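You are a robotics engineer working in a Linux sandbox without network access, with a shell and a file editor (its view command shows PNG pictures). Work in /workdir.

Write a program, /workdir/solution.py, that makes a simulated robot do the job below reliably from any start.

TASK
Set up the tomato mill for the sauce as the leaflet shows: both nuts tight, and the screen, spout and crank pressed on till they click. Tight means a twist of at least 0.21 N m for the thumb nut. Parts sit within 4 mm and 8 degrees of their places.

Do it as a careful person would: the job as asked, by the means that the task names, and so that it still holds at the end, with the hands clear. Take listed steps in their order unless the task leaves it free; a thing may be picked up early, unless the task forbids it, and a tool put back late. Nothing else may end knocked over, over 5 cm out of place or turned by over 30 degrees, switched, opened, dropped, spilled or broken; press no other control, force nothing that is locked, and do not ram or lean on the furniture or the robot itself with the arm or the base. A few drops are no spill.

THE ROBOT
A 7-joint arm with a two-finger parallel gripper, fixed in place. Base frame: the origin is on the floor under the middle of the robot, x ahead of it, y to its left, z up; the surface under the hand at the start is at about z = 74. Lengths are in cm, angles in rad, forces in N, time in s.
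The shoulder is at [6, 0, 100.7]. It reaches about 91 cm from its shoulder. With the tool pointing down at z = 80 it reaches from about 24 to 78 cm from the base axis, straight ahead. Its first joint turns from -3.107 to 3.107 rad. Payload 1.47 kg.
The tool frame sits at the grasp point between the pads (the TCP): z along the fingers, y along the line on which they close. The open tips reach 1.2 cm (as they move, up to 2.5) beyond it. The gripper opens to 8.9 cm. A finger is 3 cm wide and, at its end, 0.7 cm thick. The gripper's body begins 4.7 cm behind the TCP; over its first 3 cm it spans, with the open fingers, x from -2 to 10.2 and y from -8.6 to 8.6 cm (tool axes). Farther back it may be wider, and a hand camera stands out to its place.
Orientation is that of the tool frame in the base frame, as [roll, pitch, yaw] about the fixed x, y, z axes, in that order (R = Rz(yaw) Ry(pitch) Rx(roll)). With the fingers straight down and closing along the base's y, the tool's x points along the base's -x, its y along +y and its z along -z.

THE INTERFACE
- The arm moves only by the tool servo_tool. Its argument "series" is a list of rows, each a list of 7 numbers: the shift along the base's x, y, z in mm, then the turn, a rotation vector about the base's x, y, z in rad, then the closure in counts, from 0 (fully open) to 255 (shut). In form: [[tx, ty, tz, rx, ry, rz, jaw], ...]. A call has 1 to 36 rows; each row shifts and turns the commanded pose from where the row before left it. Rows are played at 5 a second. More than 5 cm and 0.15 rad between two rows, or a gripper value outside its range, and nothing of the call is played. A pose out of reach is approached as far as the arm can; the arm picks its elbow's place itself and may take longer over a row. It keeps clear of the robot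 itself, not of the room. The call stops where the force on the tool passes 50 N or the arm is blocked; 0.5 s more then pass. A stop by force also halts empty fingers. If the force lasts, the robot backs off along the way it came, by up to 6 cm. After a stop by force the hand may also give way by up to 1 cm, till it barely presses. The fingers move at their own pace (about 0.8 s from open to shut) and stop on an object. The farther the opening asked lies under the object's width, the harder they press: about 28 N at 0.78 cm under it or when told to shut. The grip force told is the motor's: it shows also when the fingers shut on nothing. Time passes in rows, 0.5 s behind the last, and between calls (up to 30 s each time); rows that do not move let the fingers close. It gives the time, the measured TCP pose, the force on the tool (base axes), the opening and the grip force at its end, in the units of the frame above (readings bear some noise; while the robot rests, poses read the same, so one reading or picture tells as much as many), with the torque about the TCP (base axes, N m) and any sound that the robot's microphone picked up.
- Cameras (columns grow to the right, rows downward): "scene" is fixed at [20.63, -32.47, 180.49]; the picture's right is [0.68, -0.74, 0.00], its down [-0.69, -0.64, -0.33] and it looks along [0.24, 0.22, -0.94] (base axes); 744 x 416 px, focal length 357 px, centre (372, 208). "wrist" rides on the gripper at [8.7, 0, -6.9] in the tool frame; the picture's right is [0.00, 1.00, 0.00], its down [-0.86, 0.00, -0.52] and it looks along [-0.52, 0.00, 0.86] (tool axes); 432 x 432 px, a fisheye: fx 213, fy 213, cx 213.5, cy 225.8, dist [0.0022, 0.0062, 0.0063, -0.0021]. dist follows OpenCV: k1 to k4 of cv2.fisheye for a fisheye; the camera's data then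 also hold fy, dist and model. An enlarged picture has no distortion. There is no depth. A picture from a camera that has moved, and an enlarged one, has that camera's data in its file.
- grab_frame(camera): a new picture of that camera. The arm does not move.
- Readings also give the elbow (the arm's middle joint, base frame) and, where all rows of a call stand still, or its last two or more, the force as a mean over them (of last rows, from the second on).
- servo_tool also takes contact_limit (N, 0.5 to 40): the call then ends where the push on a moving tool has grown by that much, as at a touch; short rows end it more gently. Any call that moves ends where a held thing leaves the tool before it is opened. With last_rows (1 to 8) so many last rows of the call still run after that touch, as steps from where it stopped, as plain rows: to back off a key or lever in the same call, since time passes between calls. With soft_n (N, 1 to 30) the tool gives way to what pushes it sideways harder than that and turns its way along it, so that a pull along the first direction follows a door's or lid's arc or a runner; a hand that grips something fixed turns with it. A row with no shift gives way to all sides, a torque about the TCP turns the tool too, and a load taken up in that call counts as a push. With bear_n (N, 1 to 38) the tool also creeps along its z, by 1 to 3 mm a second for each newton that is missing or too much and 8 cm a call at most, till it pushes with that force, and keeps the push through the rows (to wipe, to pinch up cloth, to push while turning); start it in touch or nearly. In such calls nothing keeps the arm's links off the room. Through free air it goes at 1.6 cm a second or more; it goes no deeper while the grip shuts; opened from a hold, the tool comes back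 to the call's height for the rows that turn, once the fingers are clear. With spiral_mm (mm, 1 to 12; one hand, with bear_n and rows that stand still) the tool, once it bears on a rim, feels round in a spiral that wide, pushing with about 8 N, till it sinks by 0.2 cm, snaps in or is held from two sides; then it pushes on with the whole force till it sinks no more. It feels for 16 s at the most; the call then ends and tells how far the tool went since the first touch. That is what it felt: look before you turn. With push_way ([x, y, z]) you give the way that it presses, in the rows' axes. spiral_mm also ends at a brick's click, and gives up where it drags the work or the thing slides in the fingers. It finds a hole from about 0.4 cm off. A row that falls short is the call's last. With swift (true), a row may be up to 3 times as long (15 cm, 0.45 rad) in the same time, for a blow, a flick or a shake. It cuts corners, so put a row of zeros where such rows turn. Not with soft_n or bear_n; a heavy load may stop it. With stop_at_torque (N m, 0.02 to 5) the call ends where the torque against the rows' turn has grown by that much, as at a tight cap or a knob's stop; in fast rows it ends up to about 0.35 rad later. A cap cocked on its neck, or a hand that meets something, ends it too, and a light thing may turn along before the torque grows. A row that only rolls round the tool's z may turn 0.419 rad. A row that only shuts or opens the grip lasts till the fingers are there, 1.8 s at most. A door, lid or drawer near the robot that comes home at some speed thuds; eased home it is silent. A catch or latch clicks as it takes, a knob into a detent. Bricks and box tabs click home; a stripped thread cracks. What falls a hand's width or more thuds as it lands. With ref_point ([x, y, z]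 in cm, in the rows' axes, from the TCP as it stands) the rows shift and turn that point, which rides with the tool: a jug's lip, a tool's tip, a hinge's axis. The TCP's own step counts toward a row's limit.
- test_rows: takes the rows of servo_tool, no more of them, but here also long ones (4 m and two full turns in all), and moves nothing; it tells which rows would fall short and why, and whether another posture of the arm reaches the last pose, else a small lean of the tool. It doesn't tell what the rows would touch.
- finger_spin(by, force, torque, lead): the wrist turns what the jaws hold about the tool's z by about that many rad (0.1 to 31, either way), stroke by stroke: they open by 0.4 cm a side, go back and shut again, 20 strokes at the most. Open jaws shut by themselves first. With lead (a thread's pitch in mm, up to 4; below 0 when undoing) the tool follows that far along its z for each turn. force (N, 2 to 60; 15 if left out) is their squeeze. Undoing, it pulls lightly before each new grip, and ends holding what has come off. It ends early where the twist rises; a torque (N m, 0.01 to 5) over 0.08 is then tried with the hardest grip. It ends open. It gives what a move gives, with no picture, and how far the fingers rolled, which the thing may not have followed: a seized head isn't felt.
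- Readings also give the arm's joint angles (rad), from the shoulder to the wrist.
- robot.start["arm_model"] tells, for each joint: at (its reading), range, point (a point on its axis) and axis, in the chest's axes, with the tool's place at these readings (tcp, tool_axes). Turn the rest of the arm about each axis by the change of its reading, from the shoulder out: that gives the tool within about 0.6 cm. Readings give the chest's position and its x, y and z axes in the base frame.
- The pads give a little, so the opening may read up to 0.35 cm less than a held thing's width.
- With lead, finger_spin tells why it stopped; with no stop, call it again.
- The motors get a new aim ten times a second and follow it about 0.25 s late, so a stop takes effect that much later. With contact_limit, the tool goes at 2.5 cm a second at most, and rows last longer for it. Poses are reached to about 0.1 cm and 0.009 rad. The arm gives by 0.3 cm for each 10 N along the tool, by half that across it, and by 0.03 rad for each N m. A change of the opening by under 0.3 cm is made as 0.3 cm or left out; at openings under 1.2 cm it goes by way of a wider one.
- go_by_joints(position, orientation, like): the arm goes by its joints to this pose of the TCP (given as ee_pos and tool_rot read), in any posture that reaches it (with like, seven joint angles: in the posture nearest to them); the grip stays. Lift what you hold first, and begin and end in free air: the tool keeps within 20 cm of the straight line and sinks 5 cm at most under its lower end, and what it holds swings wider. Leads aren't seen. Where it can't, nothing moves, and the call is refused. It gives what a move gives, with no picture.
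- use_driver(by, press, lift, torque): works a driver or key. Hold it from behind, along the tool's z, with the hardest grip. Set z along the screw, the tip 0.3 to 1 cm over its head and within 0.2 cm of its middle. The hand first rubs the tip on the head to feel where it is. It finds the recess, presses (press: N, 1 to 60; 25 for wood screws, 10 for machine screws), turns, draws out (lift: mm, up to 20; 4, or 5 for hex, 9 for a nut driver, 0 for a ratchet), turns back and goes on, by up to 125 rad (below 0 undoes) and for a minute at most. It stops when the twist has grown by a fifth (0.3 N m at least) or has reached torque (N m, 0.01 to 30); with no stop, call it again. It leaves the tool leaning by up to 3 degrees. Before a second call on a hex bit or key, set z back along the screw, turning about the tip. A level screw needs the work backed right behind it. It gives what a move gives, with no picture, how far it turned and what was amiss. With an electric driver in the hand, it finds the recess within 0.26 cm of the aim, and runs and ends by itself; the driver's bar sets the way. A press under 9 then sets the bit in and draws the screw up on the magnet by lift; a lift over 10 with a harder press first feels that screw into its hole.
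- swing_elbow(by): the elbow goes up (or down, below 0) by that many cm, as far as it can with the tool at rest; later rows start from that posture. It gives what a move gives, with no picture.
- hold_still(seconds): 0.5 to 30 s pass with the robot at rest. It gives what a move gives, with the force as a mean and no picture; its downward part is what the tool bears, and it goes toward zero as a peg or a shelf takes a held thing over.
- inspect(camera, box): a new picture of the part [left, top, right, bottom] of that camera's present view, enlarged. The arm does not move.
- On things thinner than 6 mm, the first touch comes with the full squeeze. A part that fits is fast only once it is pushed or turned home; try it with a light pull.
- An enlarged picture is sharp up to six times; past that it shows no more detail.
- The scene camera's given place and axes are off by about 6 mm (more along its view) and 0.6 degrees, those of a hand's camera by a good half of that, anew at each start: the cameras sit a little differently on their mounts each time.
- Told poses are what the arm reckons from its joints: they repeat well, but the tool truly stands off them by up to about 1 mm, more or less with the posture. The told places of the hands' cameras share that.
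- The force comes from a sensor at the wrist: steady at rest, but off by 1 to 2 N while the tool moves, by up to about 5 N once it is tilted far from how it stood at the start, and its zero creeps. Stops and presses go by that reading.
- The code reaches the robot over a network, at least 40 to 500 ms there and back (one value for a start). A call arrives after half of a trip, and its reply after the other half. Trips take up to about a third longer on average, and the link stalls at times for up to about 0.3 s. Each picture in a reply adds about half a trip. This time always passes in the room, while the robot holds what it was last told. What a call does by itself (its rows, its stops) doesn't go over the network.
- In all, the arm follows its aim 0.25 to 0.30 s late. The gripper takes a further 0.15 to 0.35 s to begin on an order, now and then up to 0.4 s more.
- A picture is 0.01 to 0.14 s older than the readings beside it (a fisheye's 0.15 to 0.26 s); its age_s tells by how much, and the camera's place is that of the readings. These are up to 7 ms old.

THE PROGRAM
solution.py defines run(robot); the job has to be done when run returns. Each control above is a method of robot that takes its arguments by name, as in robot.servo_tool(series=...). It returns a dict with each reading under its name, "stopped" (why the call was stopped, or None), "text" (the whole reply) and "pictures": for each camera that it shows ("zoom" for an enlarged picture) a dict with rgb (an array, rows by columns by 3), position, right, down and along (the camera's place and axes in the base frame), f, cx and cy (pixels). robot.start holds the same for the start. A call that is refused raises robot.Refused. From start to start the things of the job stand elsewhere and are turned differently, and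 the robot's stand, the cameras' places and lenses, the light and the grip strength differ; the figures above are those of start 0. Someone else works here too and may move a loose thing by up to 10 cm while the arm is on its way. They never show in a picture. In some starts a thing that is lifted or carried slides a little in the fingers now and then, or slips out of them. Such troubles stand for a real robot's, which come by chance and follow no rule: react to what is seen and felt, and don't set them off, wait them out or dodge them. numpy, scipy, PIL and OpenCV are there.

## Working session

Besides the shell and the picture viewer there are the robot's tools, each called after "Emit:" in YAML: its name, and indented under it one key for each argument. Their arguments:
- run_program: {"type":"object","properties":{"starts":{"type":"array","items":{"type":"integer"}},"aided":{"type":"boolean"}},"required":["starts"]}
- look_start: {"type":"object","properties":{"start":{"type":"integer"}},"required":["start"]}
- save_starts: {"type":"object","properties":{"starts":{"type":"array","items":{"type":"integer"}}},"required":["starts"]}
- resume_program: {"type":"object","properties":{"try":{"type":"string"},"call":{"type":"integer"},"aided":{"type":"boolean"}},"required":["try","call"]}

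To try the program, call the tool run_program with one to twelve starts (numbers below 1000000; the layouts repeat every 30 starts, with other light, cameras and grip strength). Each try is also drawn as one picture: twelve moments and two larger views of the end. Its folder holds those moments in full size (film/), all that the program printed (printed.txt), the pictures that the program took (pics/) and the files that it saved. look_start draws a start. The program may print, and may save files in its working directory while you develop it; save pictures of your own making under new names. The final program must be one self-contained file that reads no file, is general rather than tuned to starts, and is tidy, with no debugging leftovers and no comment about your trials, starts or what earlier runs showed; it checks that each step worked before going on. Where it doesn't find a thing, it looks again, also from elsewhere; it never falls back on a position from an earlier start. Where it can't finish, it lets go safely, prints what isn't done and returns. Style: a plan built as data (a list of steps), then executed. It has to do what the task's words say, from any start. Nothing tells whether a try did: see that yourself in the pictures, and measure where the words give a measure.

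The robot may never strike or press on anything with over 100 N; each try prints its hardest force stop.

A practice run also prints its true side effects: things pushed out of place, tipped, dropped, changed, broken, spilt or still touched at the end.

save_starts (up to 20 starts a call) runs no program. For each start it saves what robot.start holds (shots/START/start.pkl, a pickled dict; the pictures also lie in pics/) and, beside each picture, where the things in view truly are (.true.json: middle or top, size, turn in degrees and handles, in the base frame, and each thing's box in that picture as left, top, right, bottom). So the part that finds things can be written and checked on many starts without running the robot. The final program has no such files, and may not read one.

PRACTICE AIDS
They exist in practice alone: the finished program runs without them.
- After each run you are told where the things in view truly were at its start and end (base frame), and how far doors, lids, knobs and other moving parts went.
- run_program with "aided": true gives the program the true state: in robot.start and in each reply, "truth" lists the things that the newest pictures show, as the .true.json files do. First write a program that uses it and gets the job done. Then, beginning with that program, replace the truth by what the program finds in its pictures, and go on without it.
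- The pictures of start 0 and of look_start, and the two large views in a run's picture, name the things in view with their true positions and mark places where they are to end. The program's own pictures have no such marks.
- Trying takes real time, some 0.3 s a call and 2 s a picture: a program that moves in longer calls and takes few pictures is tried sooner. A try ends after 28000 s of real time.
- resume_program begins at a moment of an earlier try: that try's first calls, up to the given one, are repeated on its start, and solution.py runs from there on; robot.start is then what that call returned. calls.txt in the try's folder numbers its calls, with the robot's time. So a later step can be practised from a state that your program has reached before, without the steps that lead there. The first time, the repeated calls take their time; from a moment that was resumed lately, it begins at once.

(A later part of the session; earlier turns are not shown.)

Emit:
run_program:
  starts: [52,53,54,55,57,58,59,30,31,35,49]
  aided: false

```text
start 52: the program ran to its end; ended at 1395 s after 633 calls; force stops 0; side effects: mill screen on the floor; mill spout on the floor; picture: runs/042_start52/film.png
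truly, at the start (base frame, cm): mill housing middle [55.0, 33.1, 78.3], turned -55.0 degrees; mill worm middle [69.3, -23.5, 79.0], turned -22.0 degrees; spacer bush middle [28.7, 31.1, 77.0], turned -106.0 degrees; hopper middle [47.6, -34.9, 77.7], turned -78.0 degrees; tomato pusher middle [42.7, 8.6, 79.4], turned -94.0 degrees; pulp bowl middle [43.5, -15.3, 76.5], turned 137.0 degrees; skin cup middle [37.0, -3.7, 76.5], turned -151.0 degrees; thumb nut middle [38.8, 14.2, 75.0], turned 98.0 degrees; thumb nut middle [41.7, 19.0, 75.0], turned -76.0 degrees; cone screen middle [59.9, -21.1, 79.1], turned 79.0 degrees; skin spout middle [63.0, -32.7, 79.0], turned 94.0 degrees; mill crank middle [29.3, 39.7, 77.1], turned -3.0 degrees
truly, at the end (base frame, cm): mill housing middle [52.7, 13.0, 87.4], turned 16.0 degrees; mill worm middle [53.5, 10.3, 86.5], turned 13.0 degrees; spacer bush middle [28.7, 31.1, 77.0], turned -106.0 degrees; hopper middle [47.6, -34.9, 77.7], turned -78.0 degrees; tomato pusher middle [34.8, 17.1, 75.8], turned -153.0 degrees; pulp bowl middle [55.2, 3.7, 77.9], turned 171.0 degrees; skin cup middle [58.0, -5.8, 77.9], turned 179.0 degrees; thumb nut middle [58.5, 13.4, 84.7], turned 6.0 degrees; thumb nut middle [47.3, 10.4, 84.7], turned 83.0 degrees; mill crank middle [29.3, 39.7, 77.1], turned -3.0 degrees; cooking grate middle [56.0, -54.1, 75.3], turned -65.0 degrees; drying rack middle [65.1, -25.2, 76.3], turned -75.0 degrees; smoker barrel middle [74.8, -62.5, 80.6], turned -75.0 degrees
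spout: the spout is not seen in its place
spout: the arm was stopped on its way: the held thing left the tool; the commanded pose is now the measured one
spout: no grip on the spout is in reach
spout: no grip on the spout is in reach
spout: no grip on the spout is in reach
spout: no grip on the spout is in reach
spout: no grip on the spout is in reach
Stopped: the spout could not be fitted. Not done: spout, bush, crank, hopper, pusher.

start 53: the program ran to its end; ended at 1078 s after 549 calls; force stops 0; side effects: none; picture: runs/042_start53/film.png
truly, at the start (base frame, cm): mill housing middle [31.1, 62.0, 78.3], turned 7.0 degrees; mill worm middle [80.9, 28.6, 79.0], turned 22.0 degrees; spacer bush middle [18.7, 44.5, 77.0], turned -5.0 degrees; hopper middle [73.6, 3.9, 77.7], turned -27.0 degrees; tomato pusher middle [35.8, 24.9, 79.4], turned 170.0 degrees; pulp bowl middle [55.6, 12.8, 76.5], turned -110.0 degrees; skin cup middle [46.7, 23.6, 76.5], turned 161.0 degrees; thumb nut middle [37.4, 19.1, 75.0], turned 109.0 degrees; thumb nut middle [31.3, 40.1, 75.0], turned 149.0 degrees; cone screen middle [72.5, 23.6, 79.1], turned 123.0 degrees; skin spout middle [82.9, 17.6, 79.0], turned 138.0 degrees; mill crank middle [10.1, 43.4, 77.1], turned 97.0 degrees; crank rest middle [12.5, 43.7, 75.2], turned 7.0 degrees
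truly, at the end (base frame, cm): mill housing middle [43.1, 41.4, 87.4], turned 54.0 degrees; spacer bush middle [38.0, 44.3, 86.5], turned 41.0 degrees; hopper middle [44.1, 40.8, 94.0], turned 17.0 degrees; tomato pusher middle [44.1, 40.8, 95.1], turned -175.0 degrees; pulp bowl middle [51.6, 36.6, 77.9], turned -95.0 degrees; skin cup middle [60.0, 31.8, 77.9], turned 131.0 degrees; thumb nut middle [46.9, 45.9, 84.7], turned 91.0 degrees; thumb nut middle [41.1, 35.8, 84.7], turned -37.0 degrees; cone screen middle [51.9, 36.4, 86.6], turned -120.0 degrees; skin spout middle [58.1, 32.9, 86.6], turned -120.0 degrees; mill crank middle [33.7, 46.8, 83.1], turned 0.0 degrees; crank rest middle [12.5, 43.8, 75.2], turned 7.0 degrees; leaflet middle [64.8, 63.8, 87.3], turned -33.0 degrees
The mill is set up.

start 54: the program ran to its end; ended at 1070 s after 549 calls; force stops 0; side effects: none; picture: runs/042_start54/film.png
truly, at the start (base frame, cm): mill housing middle [19.9, 55.4, 78.3], turned -67.0 degrees; mill worm middle [75.7, 27.4, 79.0], turned 23.0 degrees; spacer bush middle [9.1, 45.8, 77.0], turned -28.0 degrees; hopper middle [68.3, 4.3, 77.7], turned -37.0 degrees; tomato pusher middle [31.5, 32.3, 79.4], turned 55.0 degrees; pulp bowl middle [48.8, 15.5, 76.5], turned -14.0 degrees; skin cup middle [36.6, 20.7, 76.5], turned 107.0 degrees; thumb nut middle [12.0, 28.5, 75.0], turned 124.0 degrees; thumb nut middle [21.6, 40.1, 75.0], turned 174.0 degrees; cone screen middle [67.3, 22.4, 79.1], turned 124.0 degrees; skin spout middle [77.7, 16.5, 79.0], turned 139.0 degrees; mill crank middle [0.8, 48.1, 77.1], turned 75.0 degrees
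truly, at the end (base frame, cm): mill housing middle [38.0, 41.4, 87.4], turned 66.0 degrees; mill worm middle [40.6, 39.9, 86.5], turned 58.0 degrees; spacer bush middle [32.9, 44.4, 86.5], turned 47.0 degrees; hopper middle [39.0, 40.9, 94.0], turned 9.0 degrees; tomato pusher middle [39.1, 40.8, 95.1], turned -155.0 degrees; pulp bowl middle [46.5, 36.6, 77.9], turned 16.0 degrees; skin cup middle [54.9, 31.8, 77.9], turned 78.0 degrees; thumb nut middle [41.9, 45.9, 84.7], turned 91.0 degrees; thumb nut middle [36.1, 35.8, 84.7], turned -25.0 degrees; cone screen middle [46.8, 36.4, 86.6], turned 61.0 degrees; skin spout middle [53.0, 32.9, 86.6], turned -120.0 degrees; mill crank middle [28.6, 46.8, 83.2], turned 27.0 degrees; crank rest middle [3.1, 47.4, 75.2], turned -15.0 degrees; leaflet middle [53.2, 66.8, 87.3], turned -32.0 degrees
The mill is set up.

start 55: the program ran to its end; ended at 1174 s after 623 calls; force stops 0; side effects: none; picture: runs/042_start55/film.png
truly, at the start (base frame, cm): mill housing middle [18.3, 66.2, 78.3], turned -10.0 degrees; mill worm middle [66.1, 39.4, 79.0], turned 27.0 degrees; spacer bush middle [4.2, 57.5, 77.0], turned -18.0 degrees; hopper middle [57.4, 14.7, 77.7], turned -27.0 degrees; tomato pusher middle [27.8, 26.5, 79.4], turned 98.0 degrees; pulp bowl middle [38.8, 23.0, 76.5], turned -24.0 degrees; skin cup middle [28.1, 34.4, 76.5], turned -72.0 degrees; thumb nut middle [17.7, 47.8, 75.0], turned 18.0 degrees; thumb nut middle [8.8, 45.4, 75.0], turned 45.0 degrees; cone screen middle [58.2, 33.8, 79.1], turned 128.0 degrees; skin spout middle [69.0, 28.6, 79.0], turned 143.0 degrees; mill crank middle [-4.4, 58.3, 77.1], turned 85.0 degrees; drying rack middle [64.6, 35.1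, 76.3], turned -25.0 degrees
truly, at the end (base frame, cm): mill housing middle [28.1, 51.4, 87.4], turned 58.0 degrees; mill worm middle [30.6, 50.0, 86.5], turned -117.0 degrees; spacer bush middle [23.0, 54.3, 86.5], turned -26.0 degrees; hopper middle [29.1, 50.9, 94.0], turned 18.0 degrees; tomato pusher middle [29.1, 51.0, 95.1], turned 113.0 degrees; pulp bowl middle [36.5, 46.6, 77.9], turned -8.0 degrees; skin cup middle [45.0, 41.7, 77.9], turned -131.0 degrees; thumb nut middle [31.9, 55.9, 84.7], turned -92.0 degrees; thumb nut middle [26.1, 45.8, 84.7], turned 167.0 degrees; cone screen middle [36.9, 46.4, 86.6], turned -126.0 degrees; skin spout middle [43.0, 42.9, 86.6], turned -122.0 degrees; mill crank middle [18.6, 56.9, 83.1], turned -90.0 degrees; crank rest middle [-2.0, 58.1, 75.2], turned -5.0 degrees; leaflet middle [49.7, 73.7, 87.3], turned -32.0 degrees
crank: the arm was stopped on its way: stopped in row 3: the arm was blocked (arm near the robot's body); the commanded pose is now the measured one
The mill is set up.

start 57: the program ran to its end; ended at 1383 s after 607 calls; force stops 0; side effects: none; picture: runs/042_start57/film.png
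truly, at the start (base frame, cm): mill housing middle [14.5, 58.3, 78.3], turned 7.0 degrees; mill worm middle [70.7, 32.4, 79.0], turned 23.0 degrees; spacer bush middle [5.8, 51.1, 77.0], turned -36.0 degrees; hopper middle [63.1, 9.0, 77.7], turned -26.0 degrees; tomato pusher middle [17.2, 30.1, 79.4], turned -58.0 degrees; pulp bowl middle [43.4, 18.1, 76.5], turned 120.0 degrees; skin cup middle [35.0, 29.7, 76.5], turned 76.0 degrees; thumb nut middle [24.3, 54.0, 75.0], turned -123.0 degrees; thumb nut middle [23.7, 31.9, 75.0], turned 8.0 degrees; cone screen middle [62.3, 27.4, 79.1], turned 124.0 degrees; skin spout middle [72.7, 21.4, 79.0], turned 139.0 degrees; mill crank middle [-2.1, 54.5, 77.1], turned 66.0 degrees
truly, at the end (base frame, cm): mill housing middle [33.1, 46.4, 87.4], turned 58.0 degrees; mill worm middle [35.6, 45.0, 86.5], turned -117.0 degrees; spacer bush middle [28.0, 49.3, 86.5], turned -16.0 degrees; hopper middle [34.1, 45.9, 94.0], turned 19.0 degrees; tomato pusher middle [34.1, 45.9, 95.1], turned -73.0 degrees; pulp bowl middle [41.6, 41.6, 77.9], turned 148.0 degrees; skin cup middle [49.9, 36.7, 77.9], turned 32.0 degrees; thumb nut middle [31.1, 40.8, 84.7], turned 11.0 degrees; thumb nut middle [36.9, 50.9, 84.7], turned 76.0 degrees; cone screen middle [41.9, 41.4, 86.6], turned -121.0 degrees; skin spout middle [48.1, 37.9, 86.6], turned -122.0 degrees; mill crank middle [23.6, 51.9, 83.1], turned -96.0 degrees; crank rest middle [0.1, 53.5, 75.2], turned -24.0 degrees; leaflet middle [53.6, 70.0, 87.3], turned -30.0 degrees
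bowl: the bowl is not where it was
The mill is set up.

start 58: the program ran to its end; ended at 1244 s after 588 calls; force stops 0; side effects: none; picture: runs/042_start58/film.png
truly, at the start (base frame, cm): mill housing middle [13.9, 63.8, 78.3], turned -24.0 degrees; mill worm middle [72.8, 38.2, 79.0], turned 13.0 degrees; spacer bush middle [16.7, 41.2, 77.0], turned -61.0 degrees; hopper middle [64.0, 14.7, 77.7], turned -30.0 degrees; tomato pusher middle [28.0, 43.2, 79.4], turned 42.0 degrees; pulp bowl middle [49.0, 22.7, 76.5], turned -30.0 degrees; skin cup middle [34.0, 27.6, 76.5], turned 14.0 degrees; thumb nut middle [27.0, 63.6, 75.0], turned 126.0 degrees; thumb nut middle [43.8, 32.2, 75.0], turned 106.0 degrees; cone screen middle [63.7, 34.5, 79.1], turned 114.0 degrees; skin spout middle [73.0, 27.0, 79.0], turned 130.0 degrees; mill crank middle [11.1, 47.7, 77.1], turned 41.0 degrees; drying rack middle [70.3, 34.3, 76.3], turned -39.0 degrees
truly, at the end (base frame, cm): mill housing middle [33.1, 51.4, 87.4], turned 69.0 degrees; mill worm middle [35.7, 49.9, 86.5], turned 58.0 degrees; spacer bush middle [27.9, 54.4, 86.5], turned 32.0 degrees; hopper middle [34.1, 51.0, 94.0], turned 1.0 degrees; tomato pusher middle [34.1, 51.0, 95.1], turned 57.0 degrees; pulp bowl middle [41.6, 46.6, 77.9], turned -16.0 degrees; skin cup middle [50.0, 41.7, 77.9], turned -30.0 degrees; thumb nut middle [31.1, 45.8, 84.7], turned -71.0 degrees; thumb nut middle [36.9, 55.9, 84.7], turned 118.0 degrees; cone screen middle [41.8, 46.4, 86.6], turned 61.0 degrees; skin spout middle [48.0, 42.9, 86.6], turned -120.0 degrees; mill crank middle [23.7, 56.8, 83.1], turned -64.0 degrees; crank rest middle [12.6, 45.9, 75.2], turned -48.0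 degrees
near nut: the near nut is not where it was
The mill is set up.

start 59: the program ran to its end; ended at 1217 s after 547 calls; force stops 0; side effects: none; picture: runs/042_start59/film.png
truly, at the start (base frame, cm): mill housing middle [46.1, 19.8, 78.3], turned -82.0 degrees; mill worm middle [71.1, -30.5, 79.0], turned -20.0 degrees; spacer bush middle [32.6, 26.6, 77.0], turned -121.0 degrees; hopper middle [48.6, -42.0, 77.7], turned -75.0 degrees; tomato pusher middle [35.9, 1.1, 79.4], turned -165.0 degrees; pulp bowl middle [47.9, -18.5, 76.5], turned 49.0 degrees; skin cup middle [37.2, -14.3, 76.5], turned -73.0 degrees; thumb nut middle [32.0, 14.1, 75.0], turned -35.0 degrees; thumb nut middle [45.7, -5.5, 75.0], turned 1.0 degrees; cone screen middle [61.6, -28.5, 79.1], turned 81.0 degrees; skin spout middle [65.2, -40.0, 79.0], turned 96.0 degrees; mill crank middle [35.4, 34.7, 77.1], turned -19.0 degrees
truly, at the end (base frame, cm): mill housing middle [52.7, 5.9, 87.4], turned 13.0 degrees; mill worm middle [53.5, 3.1, 86.5], turned -162.0 degrees; spacer bush middle [51.1, 11.6, 86.5], turned -7.0 degrees; hopper middle [53.0, 4.8, 94.0], turned -30.0 degrees; tomato pusher middle [53.0, 4.8, 95.1], turned -135.0 degrees; pulp bowl middle [55.3, -3.5, 77.9], turned 64.0 degrees; skin cup middle [57.8, -12.8, 77.9], turned -88.0 degrees; thumb nut middle [58.5, 6.4, 84.7], turned -72.0 degrees; thumb nut middle [47.3, 3.3, 84.7], turned 178.0 degrees; cone screen middle [55.4, -3.8, 86.6], turned -165.0 degrees; skin spout middle [57.3, -10.7, 86.6], turned -165.0 degrees; mill crank middle [49.8, 16.5, 83.1], turned -113.0 degrees; crank rest middle [34.6, 32.4, 75.2], turned -109.0 degrees
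The mill is set up.

start 30: the program ran to its end; ended at 1129 s after 562 calls; force stops 0; side effects: none; picture: runs/042_start30/film.png
truly, at the start (base frame, cm): mill housing middle [62.0, 32.5, 78.3], turned -45.0 degrees; mill worm middle [70.4, -31.2, 79.0], turned -20.0 degrees; spacer bush middle [38.6, 28.5, 77.0], turned -49.0 degrees; hopper middle [48.6, -42.0, 77.7], turned -75.0 degrees; tomato pusher middle [45.5, -8.2, 79.4], turned -68.0 degrees; pulp bowl middle [35.5, 4.4, 76.5], turned 66.0 degrees; skin cup middle [46.3, 21.4, 76.5], turned -98.0 degrees; thumb nut middle [43.5, -16.5, 75.0], turned -101.0 degrees; thumb nut middle [39.3, 17.8, 75.0], turned 63.0 degrees; cone screen middle [60.8, -29.2, 79.1], turned 81.0 degrees; skin spout middle [64.4, -40.6, 79.0], turned 96.0 degrees; mill crank middle [31.8, 33.7, 77.1], turned 53.0 degrees; crank rest middle [33.7, 32.2, 75.2], turned -37.0 degrees
truly, at the end (base frame, cm): mill housing middle [52.7, 5.9, 87.4], turned 4.0 degrees; mill worm middle [53.5, 3.1, 86.5], turned -162.0 degrees; spacer bush middle [51.1, 11.6, 86.5], turned -9.0 degrees; hopper middle [53.0, 4.8, 94.0], turned -29.0 degrees; tomato pusher middle [53.0, 4.8, 95.1], turned -53.0 degrees; pulp bowl middle [55.3, -3.6, 77.9], turned 51.0 degrees; skin cup middle [57.8, -12.9, 77.9], turned -173.0 degrees; thumb nut middle [58.5, 6.4, 84.7], turned -62.0 degrees; thumb nut middle [47.3, 3.3, 84.7], turned -132.0 degrees; cone screen middle [55.4, -3.9, 86.6], turned 17.0 degrees; skin spout middle [57.3, -10.7, 86.6], turned -165.0 degrees; mill crank middle [49.8, 16.4, 83.1], turned -47.0 degrees; crank rest middle [33.7, 32.3, 75.2], turned -37.0 degrees
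The mill is set up.

start 31: the program ran to its end; ended at 1268 s after 577 calls; force stops 0; side effects: none; picture: runs/042_start31/film.png
truly, at the start (base frame, cm): mill housing middle [21.6, 65.8, 78.3], turned -26.0 degrees; mill worm middle [71.5, 35.9, 79.0], turned 30.0 degrees; spacer bush middle [3.0, 48.1, 77.0], turned -41.0 degrees; hopper middle [63.0, 10.2, 77.7], turned -14.0 degrees; tomato pusher middle [24.5, 27.0, 79.4], turned 10.0 degrees; pulp bowl middle [47.2, 20.8, 76.5], turned -31.0 degrees; skin cup middle [19.8, 47.9, 76.5], turned -6.0 degrees; thumb nut middle [17.1, 29.2, 75.0], turned 177.0 degrees; thumb nut middle [26.5, 34.2, 75.0], turned 100.0 degrees; cone screen middle [63.9, 29.9, 79.1], turned 131.0 degrees; skin spout middle [75.0, 25.3, 79.0], turned 146.0 degrees; mill crank middle [-4.5, 52.2, 77.1], turned 62.0 degrees; crank rest middle [-2.4, 51.0, 75.2], turned -28.0 degrees
truly, at the end (base frame, cm): mill housing middle [33.1, 46.4, 87.4], turned 77.0 degrees; mill worm middle [35.7, 45.0, 86.5], turned 57.0 degrees; spacer bush middle [28.0, 49.3, 86.5], turned -106.0 degrees; hopper middle [34.1, 45.9, 94.0], turned 33.0 degrees; tomato pusher middle [34.1, 46.0, 95.1], turned 10.0 degrees; pulp bowl middle [41.6, 41.6, 77.9], turned -17.0 degrees; skin cup middle [49.9, 36.7, 77.9], turned -109.0 degrees; thumb nut middle [31.1, 40.8, 84.7], turned 13.0 degrees; thumb nut middle [36.9, 50.9, 84.7], turned 141.0 degrees; cone screen middle [41.9, 41.4, 86.6], turned 61.0 degrees; skin spout middle [48.1, 38.0, 86.6], turned -120.0 degrees; mill crank middle [23.7, 51.9, 83.2], turned -106.0 degrees; crank rest middle [-2.4, 51.0, 75.2], turned -28.0 degrees
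cup: the cup is not where it was
The mill is set up.

start 35: the program ran to its end; ended at 1265 s after 545 calls; force stops 0; side effects: none; picture: runs/042_start35/film.png
truly, at the start (base frame, cm): mill housing middle [47.0, 26.6, 78.3], turned -46.0 degrees; mill worm middle [70.0, -30.1, 79.0], turned -22.0 degrees; spacer bush middle [29.8, 25.2, 77.0], turned -104.0 degrees; hopper middle [48.6, -42.0, 77.7], turned -75.0 degrees; tomato pusher middle [60.3, 24.0, 79.4], turned -61.0 degrees; pulp bowl middle [43.3, -17.6, 76.5], turned 30.0 degrees; skin cup middle [39.0, -0.2, 76.5], turned -134.0 degrees; thumb nut middle [57.6, 16.8, 75.0], turned 166.0 degrees; thumb nut middle [42.3, 14.6, 75.0], turned -158.0 degrees; cone screen middle [60.5, -27.8, 79.1], turned 79.0 degrees; skin spout middle [63.8, -39.3, 79.0], turned 94.0 degrees; mill crank middle [30.1, 33.8, 77.1], turned -1.0 degrees; crank rest middle [30.0, 31.4, 75.2], turned -91.0 degrees
truly, at the end (base frame, cm): mill housing middle [52.7, 5.9, 87.4], turned 43.0 degrees; mill worm middle [53.5, 3.1, 86.5], turned -162.0 degrees; spacer bush middle [51.1, 11.6, 86.5], turned -154.0 degrees; hopper middle [53.0, 4.8, 94.0], turned -30.0 degrees; tomato pusher middle [53.0, 4.9, 95.1], turned -91.0 degrees; pulp bowl middle [55.3, -3.5, 77.9], turned 46.0 degrees; skin cup middle [57.9, -12.8, 77.9], turned -178.0 degrees; thumb nut middle [47.3, 3.3, 84.7], turned -71.0 degrees; thumb nut middle [58.5, 6.4, 84.7], turned -174.0 degrees; cone screen middle [55.4, -3.8, 86.6], turned 16.0 degrees; skin spout middle [57.3, -10.7, 86.6], turned -172.0 degrees; mill crank middle [50.0, 16.5, 83.2], turned -156.0 degrees; crank rest middle [30.0, 31.4, 75.2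], turned -91.0 degrees
The mill is set up.

start 49: the program ran to its end; ended at 1190 s after 598 calls; force stops 0; side effects: none; picture: runs/042_start49/film.png
truly, at the start (base frame, cm): mill housing middle [20.9, 64.7, 78.3], turned -55.0 degrees; mill worm middle [70.7, 37.4, 79.0], turned 23.0 degrees; spacer bush middle [5.4, 51.7, 77.0], turned -38.0 degrees; hopper middle [64.4, 14.6, 77.7], turned -19.0 degrees; tomato pusher middle [29.3, 28.9, 79.4], turned 80.0 degrees; pulp bowl middle [49.3, 24.1, 76.5], turned -9.0 degrees; skin cup middle [38.1, 33.0, 76.5], turned 4.0 degrees; thumb nut middle [22.8, 41.9, 75.0], turned -140.0 degrees; thumb nut middle [16.9, 40.9, 75.0], turned -43.0 degrees; cone screen middle [62.3, 32.4, 79.1], turned 124.0 degrees; skin spout middle [72.7, 26.4, 79.0], turned 139.0 degrees; mill crank middle [-2.3, 55.5, 77.1], turned 64.0 degrees; crank rest middle [-0.2, 54.4, 75.2], turned -26.0 degrees
truly, at the end (base frame, cm): mill housing middle [33.1, 51.4, 87.4], turned 61.0 degrees; mill worm middle [35.7, 50.0, 86.5], turned 57.0 degrees; spacer bush middle [27.9, 54.3, 86.5], turned -103.0 degrees; hopper middle [34.1, 50.9, 94.0], turned 10.0 degrees; tomato pusher middle [34.1, 50.9, 95.1], turned 95.0 degrees; pulp bowl middle [41.5, 46.6, 77.9], turned 8.0 degrees; skin cup middle [50.0, 41.7, 77.9], turned -53.0 degrees; thumb nut middle [36.9, 55.9, 84.7], turned -179.0 degrees; thumb nut middle [31.1, 45.8, 84.7], turned 93.0 degrees; cone screen middle [41.9, 46.4, 86.6], turned 61.0 degrees; skin spout middle [48.0, 42.9, 86.6], turned -120.0 degrees; mill crank middle [23.6, 56.8, 83.2], turned -87.0 degrees; crank rest middle [-0.2, 54.4, 75.2], turned -25.0 degrees
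cup: the cup is not where it was
The mill is set up.
```

```bash
cd /workdir/dev; ./sumry ../runs/042_start52 ../runs/042_start55 | cut -c1-1500; ./lg ../runs/042_start52/log.txt | awk '/== step screen/,0' | cut -c1-210 | head -120
```

```text
## ../runs/042_start52
bowl 0.89 [-0.15 0.02 -0.05];cup 0.86 [0 0.09 -0.02];housing 0.74 [0 0.08 0.03];far nut 0.64 [-0.01 0.02 0.65];tw 0.35;far nut 0.59 [-0.02 0.04 0.06];near nut 0.59 [-0.03 -0.04 0.63];tw 0.43;near nut 0.58 [0 0 0.04];worm 0.74 [5.25 0.05 -0.07];worm 0.74 [0.02 0.01 -0.07];screen 0.69 [-0.02 0 -0.01]; #377 servo t879 [57.52 -4.05 88.08] F [0.4 -1.9 -0.6] T [-0.01 -0.01 0.02] w 3.48 | heard: pop;spout 0.22 [0.19 0.05 -0.07];TROUBLE the spout is not seen in its place;TROUBLE the arm was stopped on its way: the held thing left the tool; the commanded pose is now the measured one; #410 hold_ t925 [55.31 -12.21 87.94] F [-0.1 0 -0.5] T [0 -0.01 0] w 0.00 | heard: thud, thud;TROUBLE no grip on the spout is in reach;TROUBLE no grip on the spout is in reach;TROUBLE no grip on the spout is in reach;TROUBLE no grip on the spout is in reach;TROUBLE no grip on the spout is in reach;
## ../runs/042_start55
bowl 0.89 [-0.15 0 -0.04];cup 0.87 [0.05 -0.05 0];housing 0.85 [0.04 0.06 -0.03];far nut 0.61 [0.03 0.04 0.61];tw 0.33;far nut 0.55 [0.02 0.03 0];near nut 0.49 [-0.03 -0.02 0.6];tw 0.37;near nut 0.64 [-0.02 0 -0.02];worm 0.75 [5.12 -0.03 -0.07];worm 0.74 [0.01 -0.02 -0.07];screen 0.71 [-0.05 0.01 -0.02];spout 0.68 [0 0 0.12];bush 0.72 [0.07 0.03 -0.05];PARKED crank [10.36 49.51 75.2] yaw -30.0; REFUSED go_by_joints it found no way there; nothing moved; REFUSED go_by_joints it found no way there; nothing moved; REFUSED go_by_joints it found no way there; nothing moved;TROUBLE the arm was stopped on its way: stopped in row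 3: the arm was blocked (arm near the robot's body); the commanded pose is now the measured one;PARKED crank [10.36 49.51 75.2] yaw -30.0; REFUSED go_by_joints it found no way there; nothing moved; REFUSED go_by_joints it found no way there; nothing moved; REFUSED go_by_joints it found no way there; nothing moved; REFUSED go_by_joints it found no way there; nothing moved; REFUSED go_by_joints it found no way there; nothing moved;crank 0.48 [-0.36 0 0];crank 0.53 [-0.04 0.03 0];hopper 0.79 [0.03 0.06 0];pusher 0.43 [0.04 0.06 -0.02];bowl 0.86 [-0.17 0.06 -0.07];cup 0.79 [0.05 -0.01 -0.04];spout 0.78 [-0.01 0.02 0.12];screen 0.71 [-0.07 0.05 -0.04];crank 0.56 [-0.05 -0.01 -0.02];ALL DONE;
== step screen
 #331 servo t806 [57.25 -2.97 95.3] F [-0.1 0.2 -0.4] T [-0.02 -0.01 0.] w 8.87 
 #332 go_by t808 [58.8 -16.56 89.04] F [0. 0.2 -0.4] T [-0.03 -0.01 0.] w 8.87 [-0.31 0.35 0. 1.8 0.01 0.99 1.] 
 #333 hold_ t809 [58.81 -16.57 89.04] F [0. 0.2 -0.3] T [-0.03 -0.01 0.] w 8.87 
 fit67 screen share 0.67 [58.29 -15.06 79.09] yaw -74.8 moved [0.03 -0.02 -0.] [0. 0.26 -0.06] n1 first 0.67
 #335 servo t813 [-0.02 -0. -4.54] CL5 [58.79 -16.7 84.47] F [0. 0.4 -0.4] T [-0.06 -0.01 0.] w 8.87 
 fit68 screen share 0.70 [58.3 -15.07 79.11] yaw -74.8 moved [0.02 0. 0.02] [-0. 0.06 0.04] n1 first 0.70
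 #337 servo t815 [58.8 -16.69 84.48] F [0. 0.4 -0.4] T [-0.05 -0.01 0.] w 8.35 
 #338 servo t818 [-0.01 0.05 -4.49] CL5 [58.76 -16.61 80.02] F [0.1 0.3 -0.3] T [-0.05 0.01 0.01] w 8.35 
 #339 servo t820 [58.72 -16.6 79.97] F [-0.1 0.3 -0.4] T [-0.08 -0.03 0.01] w 6.55 
 #340 servo t823 [0.01 -0.05 6.] CL15 [58.8 -16.63 86.05] F [-0.2 0.3 -1.4] T [-0.01 -0.03 0.] w 6.55 
 #341 go_by t824 [57.5 -4.08 87.45] F [0.2 -0.2 -1.3] T [0.06 0.02 0.01] w 6.55 [-0.13 0.26 0.05 1.99 -0.01 0.89 1.23] 
 #342 hold_ t826 [57.45 -4.16 87.42] F [0. 0. -1.2] T [0.04 0. 0.] w 6.55 
 fit69 screen share 0.74 [57.01 -2.66 86.6] yaw -74.6 moved [0.01 0.02 -0.04] [0. -0.62 -0.06] n1 first 0.74
 fit70 bowl+cup+nut+housing+nut+worm share 0.52 [-0.01 -0.06 0.02] yaw 0.0 moved [0.02 -0.04 0.] [-0. 0.02 0.01] 0.2s
 #345 servo t827 [0.04 -0.02 -0.04] [57.45 -4.15 87.38] F [0. 0.2 -1.2] T [0.01 0. 0.] w 6.55 
 #346 servo t832 [-2.69 9.74 0.04] CL6 [54.76 5.56 87.39] F [0. 0.2 -1.3] T [0.01 -0.01 0.] w 6.55 
 #347 hold_ t834 [54.76 5.52 87.36] F [-0.2 0.1 -1.3] T [0.01 -0.03 0.] w 6.55 
 fit71 screen share 0.68 [54.32 7.01 86.5] yaw -74.6 moved [0. 0. 0.01] [0. 0.26 -0.02] n1 first 0.68
 fit72 bowl+cup+nut+housing+nut+worm share 0.80 [-0.02 -0.05 -0.02] yaw 0.0 moved [-0.01 -0.02 -0.04] [0.03 0. 0.02] 0.2s
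 #350 servo t835 [-0. -0.02 -0.03] [54.76 5.52 87.37] F [-0.2 0.1 -1.4] T [0.01 -0.03 0.] w 6.55 
 #351 servo t839 [-0.7 2.54 0.01] CL5 [54.19 7.81 87.47] F [1.6 -2.7 -0.6] T [0.08 -0.02 0.09] w 6.55 heard: snap
 #352 servo t841 [0.08 -0.29 -0.] [54.19 7.81 87.47] F [3.3 3.1 -0.6] T [0.07 -0.02 -0.02] w 6.55 
 #353 servo t843 [54.14 7.72 87.35] F [0. 0.3 -0.4] T [-0.04 -0.01 0.] w 7.51 
 #354 servo t845 [0. 0. 4.] [54.09 7.72 91.35] F [-0.1 0.3 -0.5] T [-0.04 -0.02 0.] w 7.51 
 #355 servo t846 [0. 0. 4.] [54.16 7.71 95.39] F [0. 0.4 -0.5] T [-0.05 -0.01 0.] w 7.51 
 #356 servo t847 [54.16 7.72 95.36] F [-0.1 0.4 -0.6] T [-0.05 -0.02 0.] w 8.87 
 fit73 bowl+cup+nut+housing+nut+worm share 0.80 [0.05 -0.15 -0.03] yaw 0.1 moved [0.02 -0.04 -0.02] [-0.04 -0.02 0.06] 0.2s
 fit74 screen share 0.69 [53.76 9.32 86.58] yaw -74.6 moved [-0.02 0. -0.01] [0. 0.25 -0.04] n1 first 0.69
CHECK screen 0.690 [-0.02 0. -0.01]
== state 7 at call 358
== step spout
 #359 servo t850 [54.16 7.72 95.36] F [-0.1 0.3 -0.5] T [-0.04 -0.01 0.] w 8.87 
 #360 go_by t852 [63.12 -33.21 88.95] F [0. -0.7 -0.4] T [0.09 0. 0.] w 8.87 [-0.52 0.75 -0.02 1.18 0.02 1.22 0.77] 
 #361 hold_ t853 [63.22 -33.03 88.97] F [-0.1 0.2 -0.3] T [-0.02 -0.02 0.] w 8.87 
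 fit75 spout share 0.69 [62.53 -30.6 79.02] yaw -74.8 moved [0.04 -0.01 0.02] [-0. 0.13 -0.02] n1 first 0.69
 #363 servo t856 [0. -0.05 -3.76] CL5 [63.17 -33.15 85.2] F [0. 0.4 -0.4] T [-0.04 -0.01 0.01] w 8.87 
 fit76 spout share 0.69 [62.51 -30.62 79.04] yaw -74.7 moved [0.02 -0.02 0.02] [-0. 0.11 0.07] n1 first 0.69
 #365 servo t858 [63.18 -33.16 85.22] F [-0.1 0.3 -0.4] T [-0.03 -0.02 0.01] w 4.99 
 #366 servo t860 [-0.01 -0.01 -4.49] CL5 [63.19 -33.16 80.7] F [0.1 0.3 -0.4] T [-0.04 0. 0.01] w 4.99 
 #367 servo t862 [63.21 -33.15 80.74] F [0.2 0.1 -0.3] T [-0.01 -0.01 0.01] w 3.48 
 #368 servo t865 [0. -0.01 6.] CL15 [63.23 -33.13 86.75] F [0. 0.3 -0.8] T [-0.04 0. 0.] w 3.48 
 #369 go_by t866 [63.22 -33.11 91.43] F [-0.2 0.4 -0.5] T [-0.07 -0.05 0.01] w 3.48 [-0.5 0.74 -0.04 1.13 0.03 1.27 0.77] 
 #370 go_by t869 [57.6 -11.83 91.49] F [0. 0.1 -0.7] T [-0.01 -0.01 0.] w 3.48 [-0.24 0.25 0.01 1.88 0. 1.01 1.08] 
 #371 go_by t870 [58.25 -6.91 88.11] F [-0.1 0.6 -1.3] T [-0.06 -0.02 0.01] w 3.48 [-0.17 0.28 0.04 1.94 -0.01 0.93 1.18] 
 #372 hold_ t871 [58.19 -6.97 88.18] F [-0.1 0.2 -0.7] T [-0.03 -0.02 0.01] w 3.48 
 fit77 spout share 0.79 [57.5 -4.51 86.7] yaw -74.9 moved [0.09 0.02 -0.12] [-0.01 -2.19 0.07] n1 first 0.79
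 fit78 bowl+cup+nut+housing+nut+screen+worm share 0.62 [0.05 -0.08 -0.01] yaw 0.0 moved [0.03 -0.04 0.01] [-0.02 -0.01 0.] 0.3s
 #375 servo t874 [0.01 0.1 -0.11] [58.26 -6.84 88.08] F [0.1 0.4 -0.7] T [-0.05 0. 0.01] w 3.48 
 #376 servo t878 [-0.89 3.25 0.03] CL5 [57.47 -3.92 88.22] F [-1.5 0.2 1.1] T [0.02 -0.02 0.01] w 3.48 heard: snap | stopped in row 17: TOUCH
 #377 servo t879 [57.52 -4.05 88.08] F [0.4 -1.9 -0.6] T [-0.01 -0.01 0.02] w 3.48 | heard: pop
 #378 servo t881 [57.49 -3.97 88.05] F [-0.1 0.1 -0.4] T [-0.01 -0.02 0.01] w 4.47 
 #379 servo t882 [-0.03 0.12 4.] [57.42 -3.79 92.1] F [0. 0. -0.6] T [0. -0.01 0.] w 4.47 
 #380 servo t884 [-0.03 0.12 4.] [57.34 -3.65 96.03] F [0. 0.4 -0.6] T [-0.06 0. 0.] w 4.47 
 #381 servo t886 [57.39 -3.67 96.05] F [0. 0.1 -0.6] T [-0.01 -0.02 0.] w 8.87 
 fit79 bowl+cup+nut+housing+nut+screen+worm share 0.64 [0.02 -0.01 -0.04] yaw -0.0 moved [0.01 0. -0.04] [-0.01 -0. -0.01] 0.2s
 fit80 spout share 0.23 [56.82 -1.62 86.39] yaw -74.5 moved [0.01 0.05 -0.07] [0.01 3.05 0.09] n1 first 0.23
CHECK spout 0.228 [0.19 0.05 -0.07]
TROUBLE the spout is not seen in its place
 #384 hold_ t888 [57.39 -3.67 96.05] F [0. 0.1 -0.5] T [-0.01 -0.01 0.01] w 8.87 
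== state t385 at call 385
 #386 hold_ t890 [57.39 -3.67 96.05] F [0. 0.3 -0.6] T [-0.05 -0.01 0.] w 8.87 
 #387 servo t890 [57.39 -3.67 96.05] F [0.1 0.2 -0.6] T [-0.03 0. 0.] w 8.87 
 #388 servo t892 [-0.03 0.12 4.] [57.29 -3.53 100.12] F [-0.3 0. -0.6] T [0. -0.05 0.] w 8.87 
 #389 servo t893 [-0.03 0.12 4.] [57.25 -3.38 104.09] F [-0.2 0. -0.4] T [0.01 -0.04 0.] w 8.87 
 #390 servo t894 [57.25 -3.4 104.04] F [-0.2 0.1 -0.3] T [-0.01 -0.04 0.] w 8.87 
 #391 go_by t898 [58.91 -2.14 108.32] F [-0.1 0.2 -0.5] T [-0.01 -0.03 0.] w 8.87 [-0.26 0.11 0.12 1.62 0.23 1.35 -1.29] 
 #392 hold_ t899 [58.9 -2.14 108.31] F [-0.1 0.1 -0.5] T [0. -0.02 0.] w 8.87 
 #394 go_by t904 [58.08 -7.12 108.32] F [-0.1 0. -0.4] T [-0.01 -0.03 0.01] w 8.87 [-0.07 0.09 0.04 1.64 -0.25 1.34 1.31] 
 #395 hold_ t905 [58.08 -7.11 108.33] F [0. 0. -0.3] T [-0.01 -0.01 0.01] w 8.87 
 fit81 spout share 0.67 [56.88 -2.04 85.68] yaw -74.7 moved [0.62 0. -0.9] [-0.07 3.81 -0.1] n3 first 0.33
 #397 servo t907 [58.08 -7.11 108.33] F [-0.1 0. -0.3] T [0. -0.02 0.01] w 8.87 
 #398 go_by t908 [57.68 -5. 91.7] F [0.2 0. -0.5] T [0.02 0.02 0.01] w 8.87 [-0.14 0.23 0.02 1.89 0.07 1.05 1.15] 
 #399 hold_ t909 [57.69 -5. 91.69] F [0.1 0.2 -0.4] T [-0.02 0.01 0.01] w 8.87 
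 fit82 spout share 0.79 [56.88 -2.1 85.7] yaw -74.3 moved [0.06 -0.01 0.02] [0.02 0.17 0.36] n1 first 0.79
 #401 servo t910 [0.02 -0.07 0.01] CL5 [57.69 -5. 91.69] F [0.1 0.2 -0.4] T [-0.02 0.01 0.01] w 8.87 
 fit83 spout share 0.79 [56.89 -2.1 85.71] yaw -74.4 moved [0. 0. 0.01] [0. -0. -0.01] n1 first 0.79
 #403 servo t912 [57.67 -5.07 91.72] F [0.1 0.2 -0.3] T [-0.01 0.01 0.01] w 4.99 
 #404 servo t915 [-0.09 0.34 -4.48] CL5 [57.61 -4.74 87.16] F [0. 0.1 -0.5] T [-0.01 0. 0.01] w 4.99 
 #405 servo t917 [57.61 -4.7 87.15] F [0. 0.1 -0.4] T [0. -0.01 0.01] w 3.48 
 #406 servo t919 [0.61 -2.23 -0.02] CL15 [58.2 -7. 87.15] F [-0.2 0.4 -0.4] T [-0.12 -0.06 0.] w 3.48 
 #407 go_by t922 [55.28 -12.34 87.94] F [-0.3 -0.3 -0.1] T [0. -0.05 0.02] w 0.00 [-0.29 0.24 0.03 2.01 0.04 0.92 -0.13] stopped: the held thing left the tool; the commanded pose is now the measured one
TROUBLE the arm was stopped on its way: the held thing left the tool; the commanded pose is now the measured one
 #408 hold_ t924 [55.31 -12.21 87.94] F [0. 0.1 -0.5] T [-0.01 -0.01 0.] w 0.00 
== state t409 at call 409
 #410 hold_ t925 [55.31 -12.21 87.94] F [-0.1 0. -0.5] T [0. -0.01 0.] w 0.00 | heard: thud, thud
 #411 servo t927 [55.28 -12.19 87.95] F [0. 0.1 -0.3] T [-0.01 0. 0.01] w 1.07 
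 #412 servo t928 [0.02 -0.16 4.] [55.29 -12.41 92.01] F [-0.3 0.3 -0.3] T [-0.03 -0.04 0.] w 1.07 
 #413 servo t930 [0.02 -0.16 4.] [55.35 -12.58 95.91] F [0. 0.1 -0.5] T [-0.01 0. 0.] w 1.07 
 #414 servo t932 [55.37 -12.53 95.91] F [0.1 0.2 -0.5] T [-0.03 0. 0.] w 8.87 
 #415 go_by t934 [58.9 -2.13 108.34] F [-0.2 0.2 -0.2] T [-0.02 -0.04 -0.01] w 8.87 [-0.29 0.1 0.16 1.62 0.23 1.34 -1.29] 
 #416 hold_ t935 [58.9 -2.16 108.29] F [-0.1 0.2 -0.4] T [-0.01 -0.03 0.] w 8.87 
 #418 go_by t939 [58.11 -7.11 108.33] F [0. 0. -0.6] T [-0.01 -0.01 0.01] w 8.87 [-0.1 0.09 0.07 1.64 -0.25 1.34 1.3] 
 #419 hold_ t940 [58.11 -7.1 108.32] F [0. 0. -0.5] T [-0.01 0. 0.01] w 8.87 
 fit84 spout share 0.24 [57.21 -2.22 85.] yaw -70.1 moved [0.87 0.36 -1.62] [-0.17 5.46 4.55] n3 first 0.24
 #421 go_by t945 [58.77 -1.63 107.35] F [-0.2 0.3 -0.4] T [-0.02 -0.03 0.] w 8.87 [-0.25 0.1 0.13 1.66 0.23 1.32 -1.3] 
 #422 hold_ t946 [58.76 -1.62 107.37] F [-0.1 0.3 -0.4] T [-0.02 -0.03 0.] w 8.87 
 #424 go_by t950 [58.01 -6.6 107.41] F [-0.1 0.2 -0.6] T [-0.04 -0.01 0.01] w 8.87 [-0.07 0.08 0.05 1.67 -0.25 1.32 1.31] 
 #425 hold_ t952 [58.01 -6.6 107.4] F [-0.1 0.1 -0.5] T [-0.03 -0.02 0.02] w 8.87 
 fit85 spout share 0.25 [57.42 -1.71 85.73] yaw -76.2 moved [-0.23 0.62 0.02] [-0.14 -6.25 -1.8] n1 first 0.25
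 #427 go_by t955 [52.03 -11.59 99.77] F [-0.2 0.3 -0.2] T [-0.04 -0.03 0.01] w 8.87 [-0.24 -0.31 -0.01 2.46 0.01 0.48 -0.01] 
 #428 hold_ t956 [52.07 -11.59 99.81] F [0.1 0.3 -0.2] T [-0.03 0. 0.01] w 8.87 
 #430 go_by t960 [59.19 -3.83 99.14] F [-0.2 0.3 -0.4] T [-0.03 -0.04 -0.01] w 8.87 [-0.09 0.13 -0.08 1.84 0.28 1.1 -1.36] 
 #431 hold_ t961 [59.17 -3.85 99.13] F [-0.3 0.2 -0.3] T [-0.01 -0.05 0.] w 8.87 
 #433 go_by t966 [58.24 -8.76 99.09] F [0. 0.1 -0.3] T [-0.02 -0.01 0.02] w 8.87 [0.01 0.12 -0.09 1.86 -0.25 1.09 1.35] 
 #434 hold_ t967 [58.23 -8.76 99.09] F [0. 0.1 -0.4] T [-0.03 -0.01 0.01] w 8.87 
 fit86 spout share 0.20 [58.62 -4.1 77.59] yaw -93.3 moved [0.58 1.1 2.41] [-0.24 167.61 59.17] n9 first 0.00
 #436 go_by t972 [63.62 -5.26 99.11] F [-0.3 0.3 -0.3] T [-0.03 -0.04 -0.01] w 8.87 [-0.22 0.29 0.05 1.64 0.24 1.15 -1.33] 
 #437 hold_ t973 [63.61 -5.27 99.11] F [-0.1 0.3 -0.3] T [-0.03 -0.02 0.] w 8.87 
 #439 go_by t978 [62.51 -10.16 99.14] F [0.1 0.1 -0.4] T [-0.03 0.01 0.01] w 8.87 [-0.07 0.27 -0.03 1.66 -0.25 1.14 1.33] 
 #440 hold_ t979 [62.51 -10.17 99.14] F [0.2 0. -0.5] T [-0.01 0.02 0.01] w 8.87 
 fit87 spout share 0.29 [63.15 -9. 74.73] yaw 104.5 moved [-0.21 -0.05 -1.1] [-0.35 -11.58 -5.5] n9 first 0.28
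 #442 go_by t984 [56.08 -7.29 99.13] F [-0.2 0.2 0.] T [-0.02 -0.02 0.] w 8.87 [-0.35 0.04 0.11 1.96 0.27 1.08 -1.37] 
 #443 hold_ t986 [56.1 -7.31 99.09] F [0. 0.4 -0.2] T [-0.04 -0.01 0.] w 8.87 
 #445 go_by t990 [54.76 -12.08 99.1] F [0.1 0.3 -0.1] T [-0.05 0.01 0.01] w 8.87 [-0.22 0.03 0.08 1.97 -0.27 1.07 1.36] 
 #446 hold_ t991 [54.73 -12.11 99.09] F [0.1 0.3 -0.2] T [-0.05 0.01 0.01] w 8.87 
 fit88 spout share 0.34 [54.58 -10.85 73.58] yaw 104.4 moved [2.44 -1.85 -1.49] [-17.53 -13.59 93.42] n9 first 0.29
 #448 go_by t997 [67.94 -11.6 99.2] F [-0.2 0.3 -0.2] T [-0.05 -0.03 -0.01] w 8.87 [-0.3 0.48 0.04 1.36 0.23 1.22 -1.3] 
 #449 hold_ t998 [67.93 -11.58 99.21] F [-0.3 0.3 -0.1] T [-0.05 -0.04 -0.01] w 8.87 
 #451 go_by t1002 [66.42 -16.33 99.26] F [0.1 0. -0.2] T [0. 0.02 0.01] w 8.87 [-0.13 0.46 -0.07 1.39 -0.22 1.22 1.3] 
```

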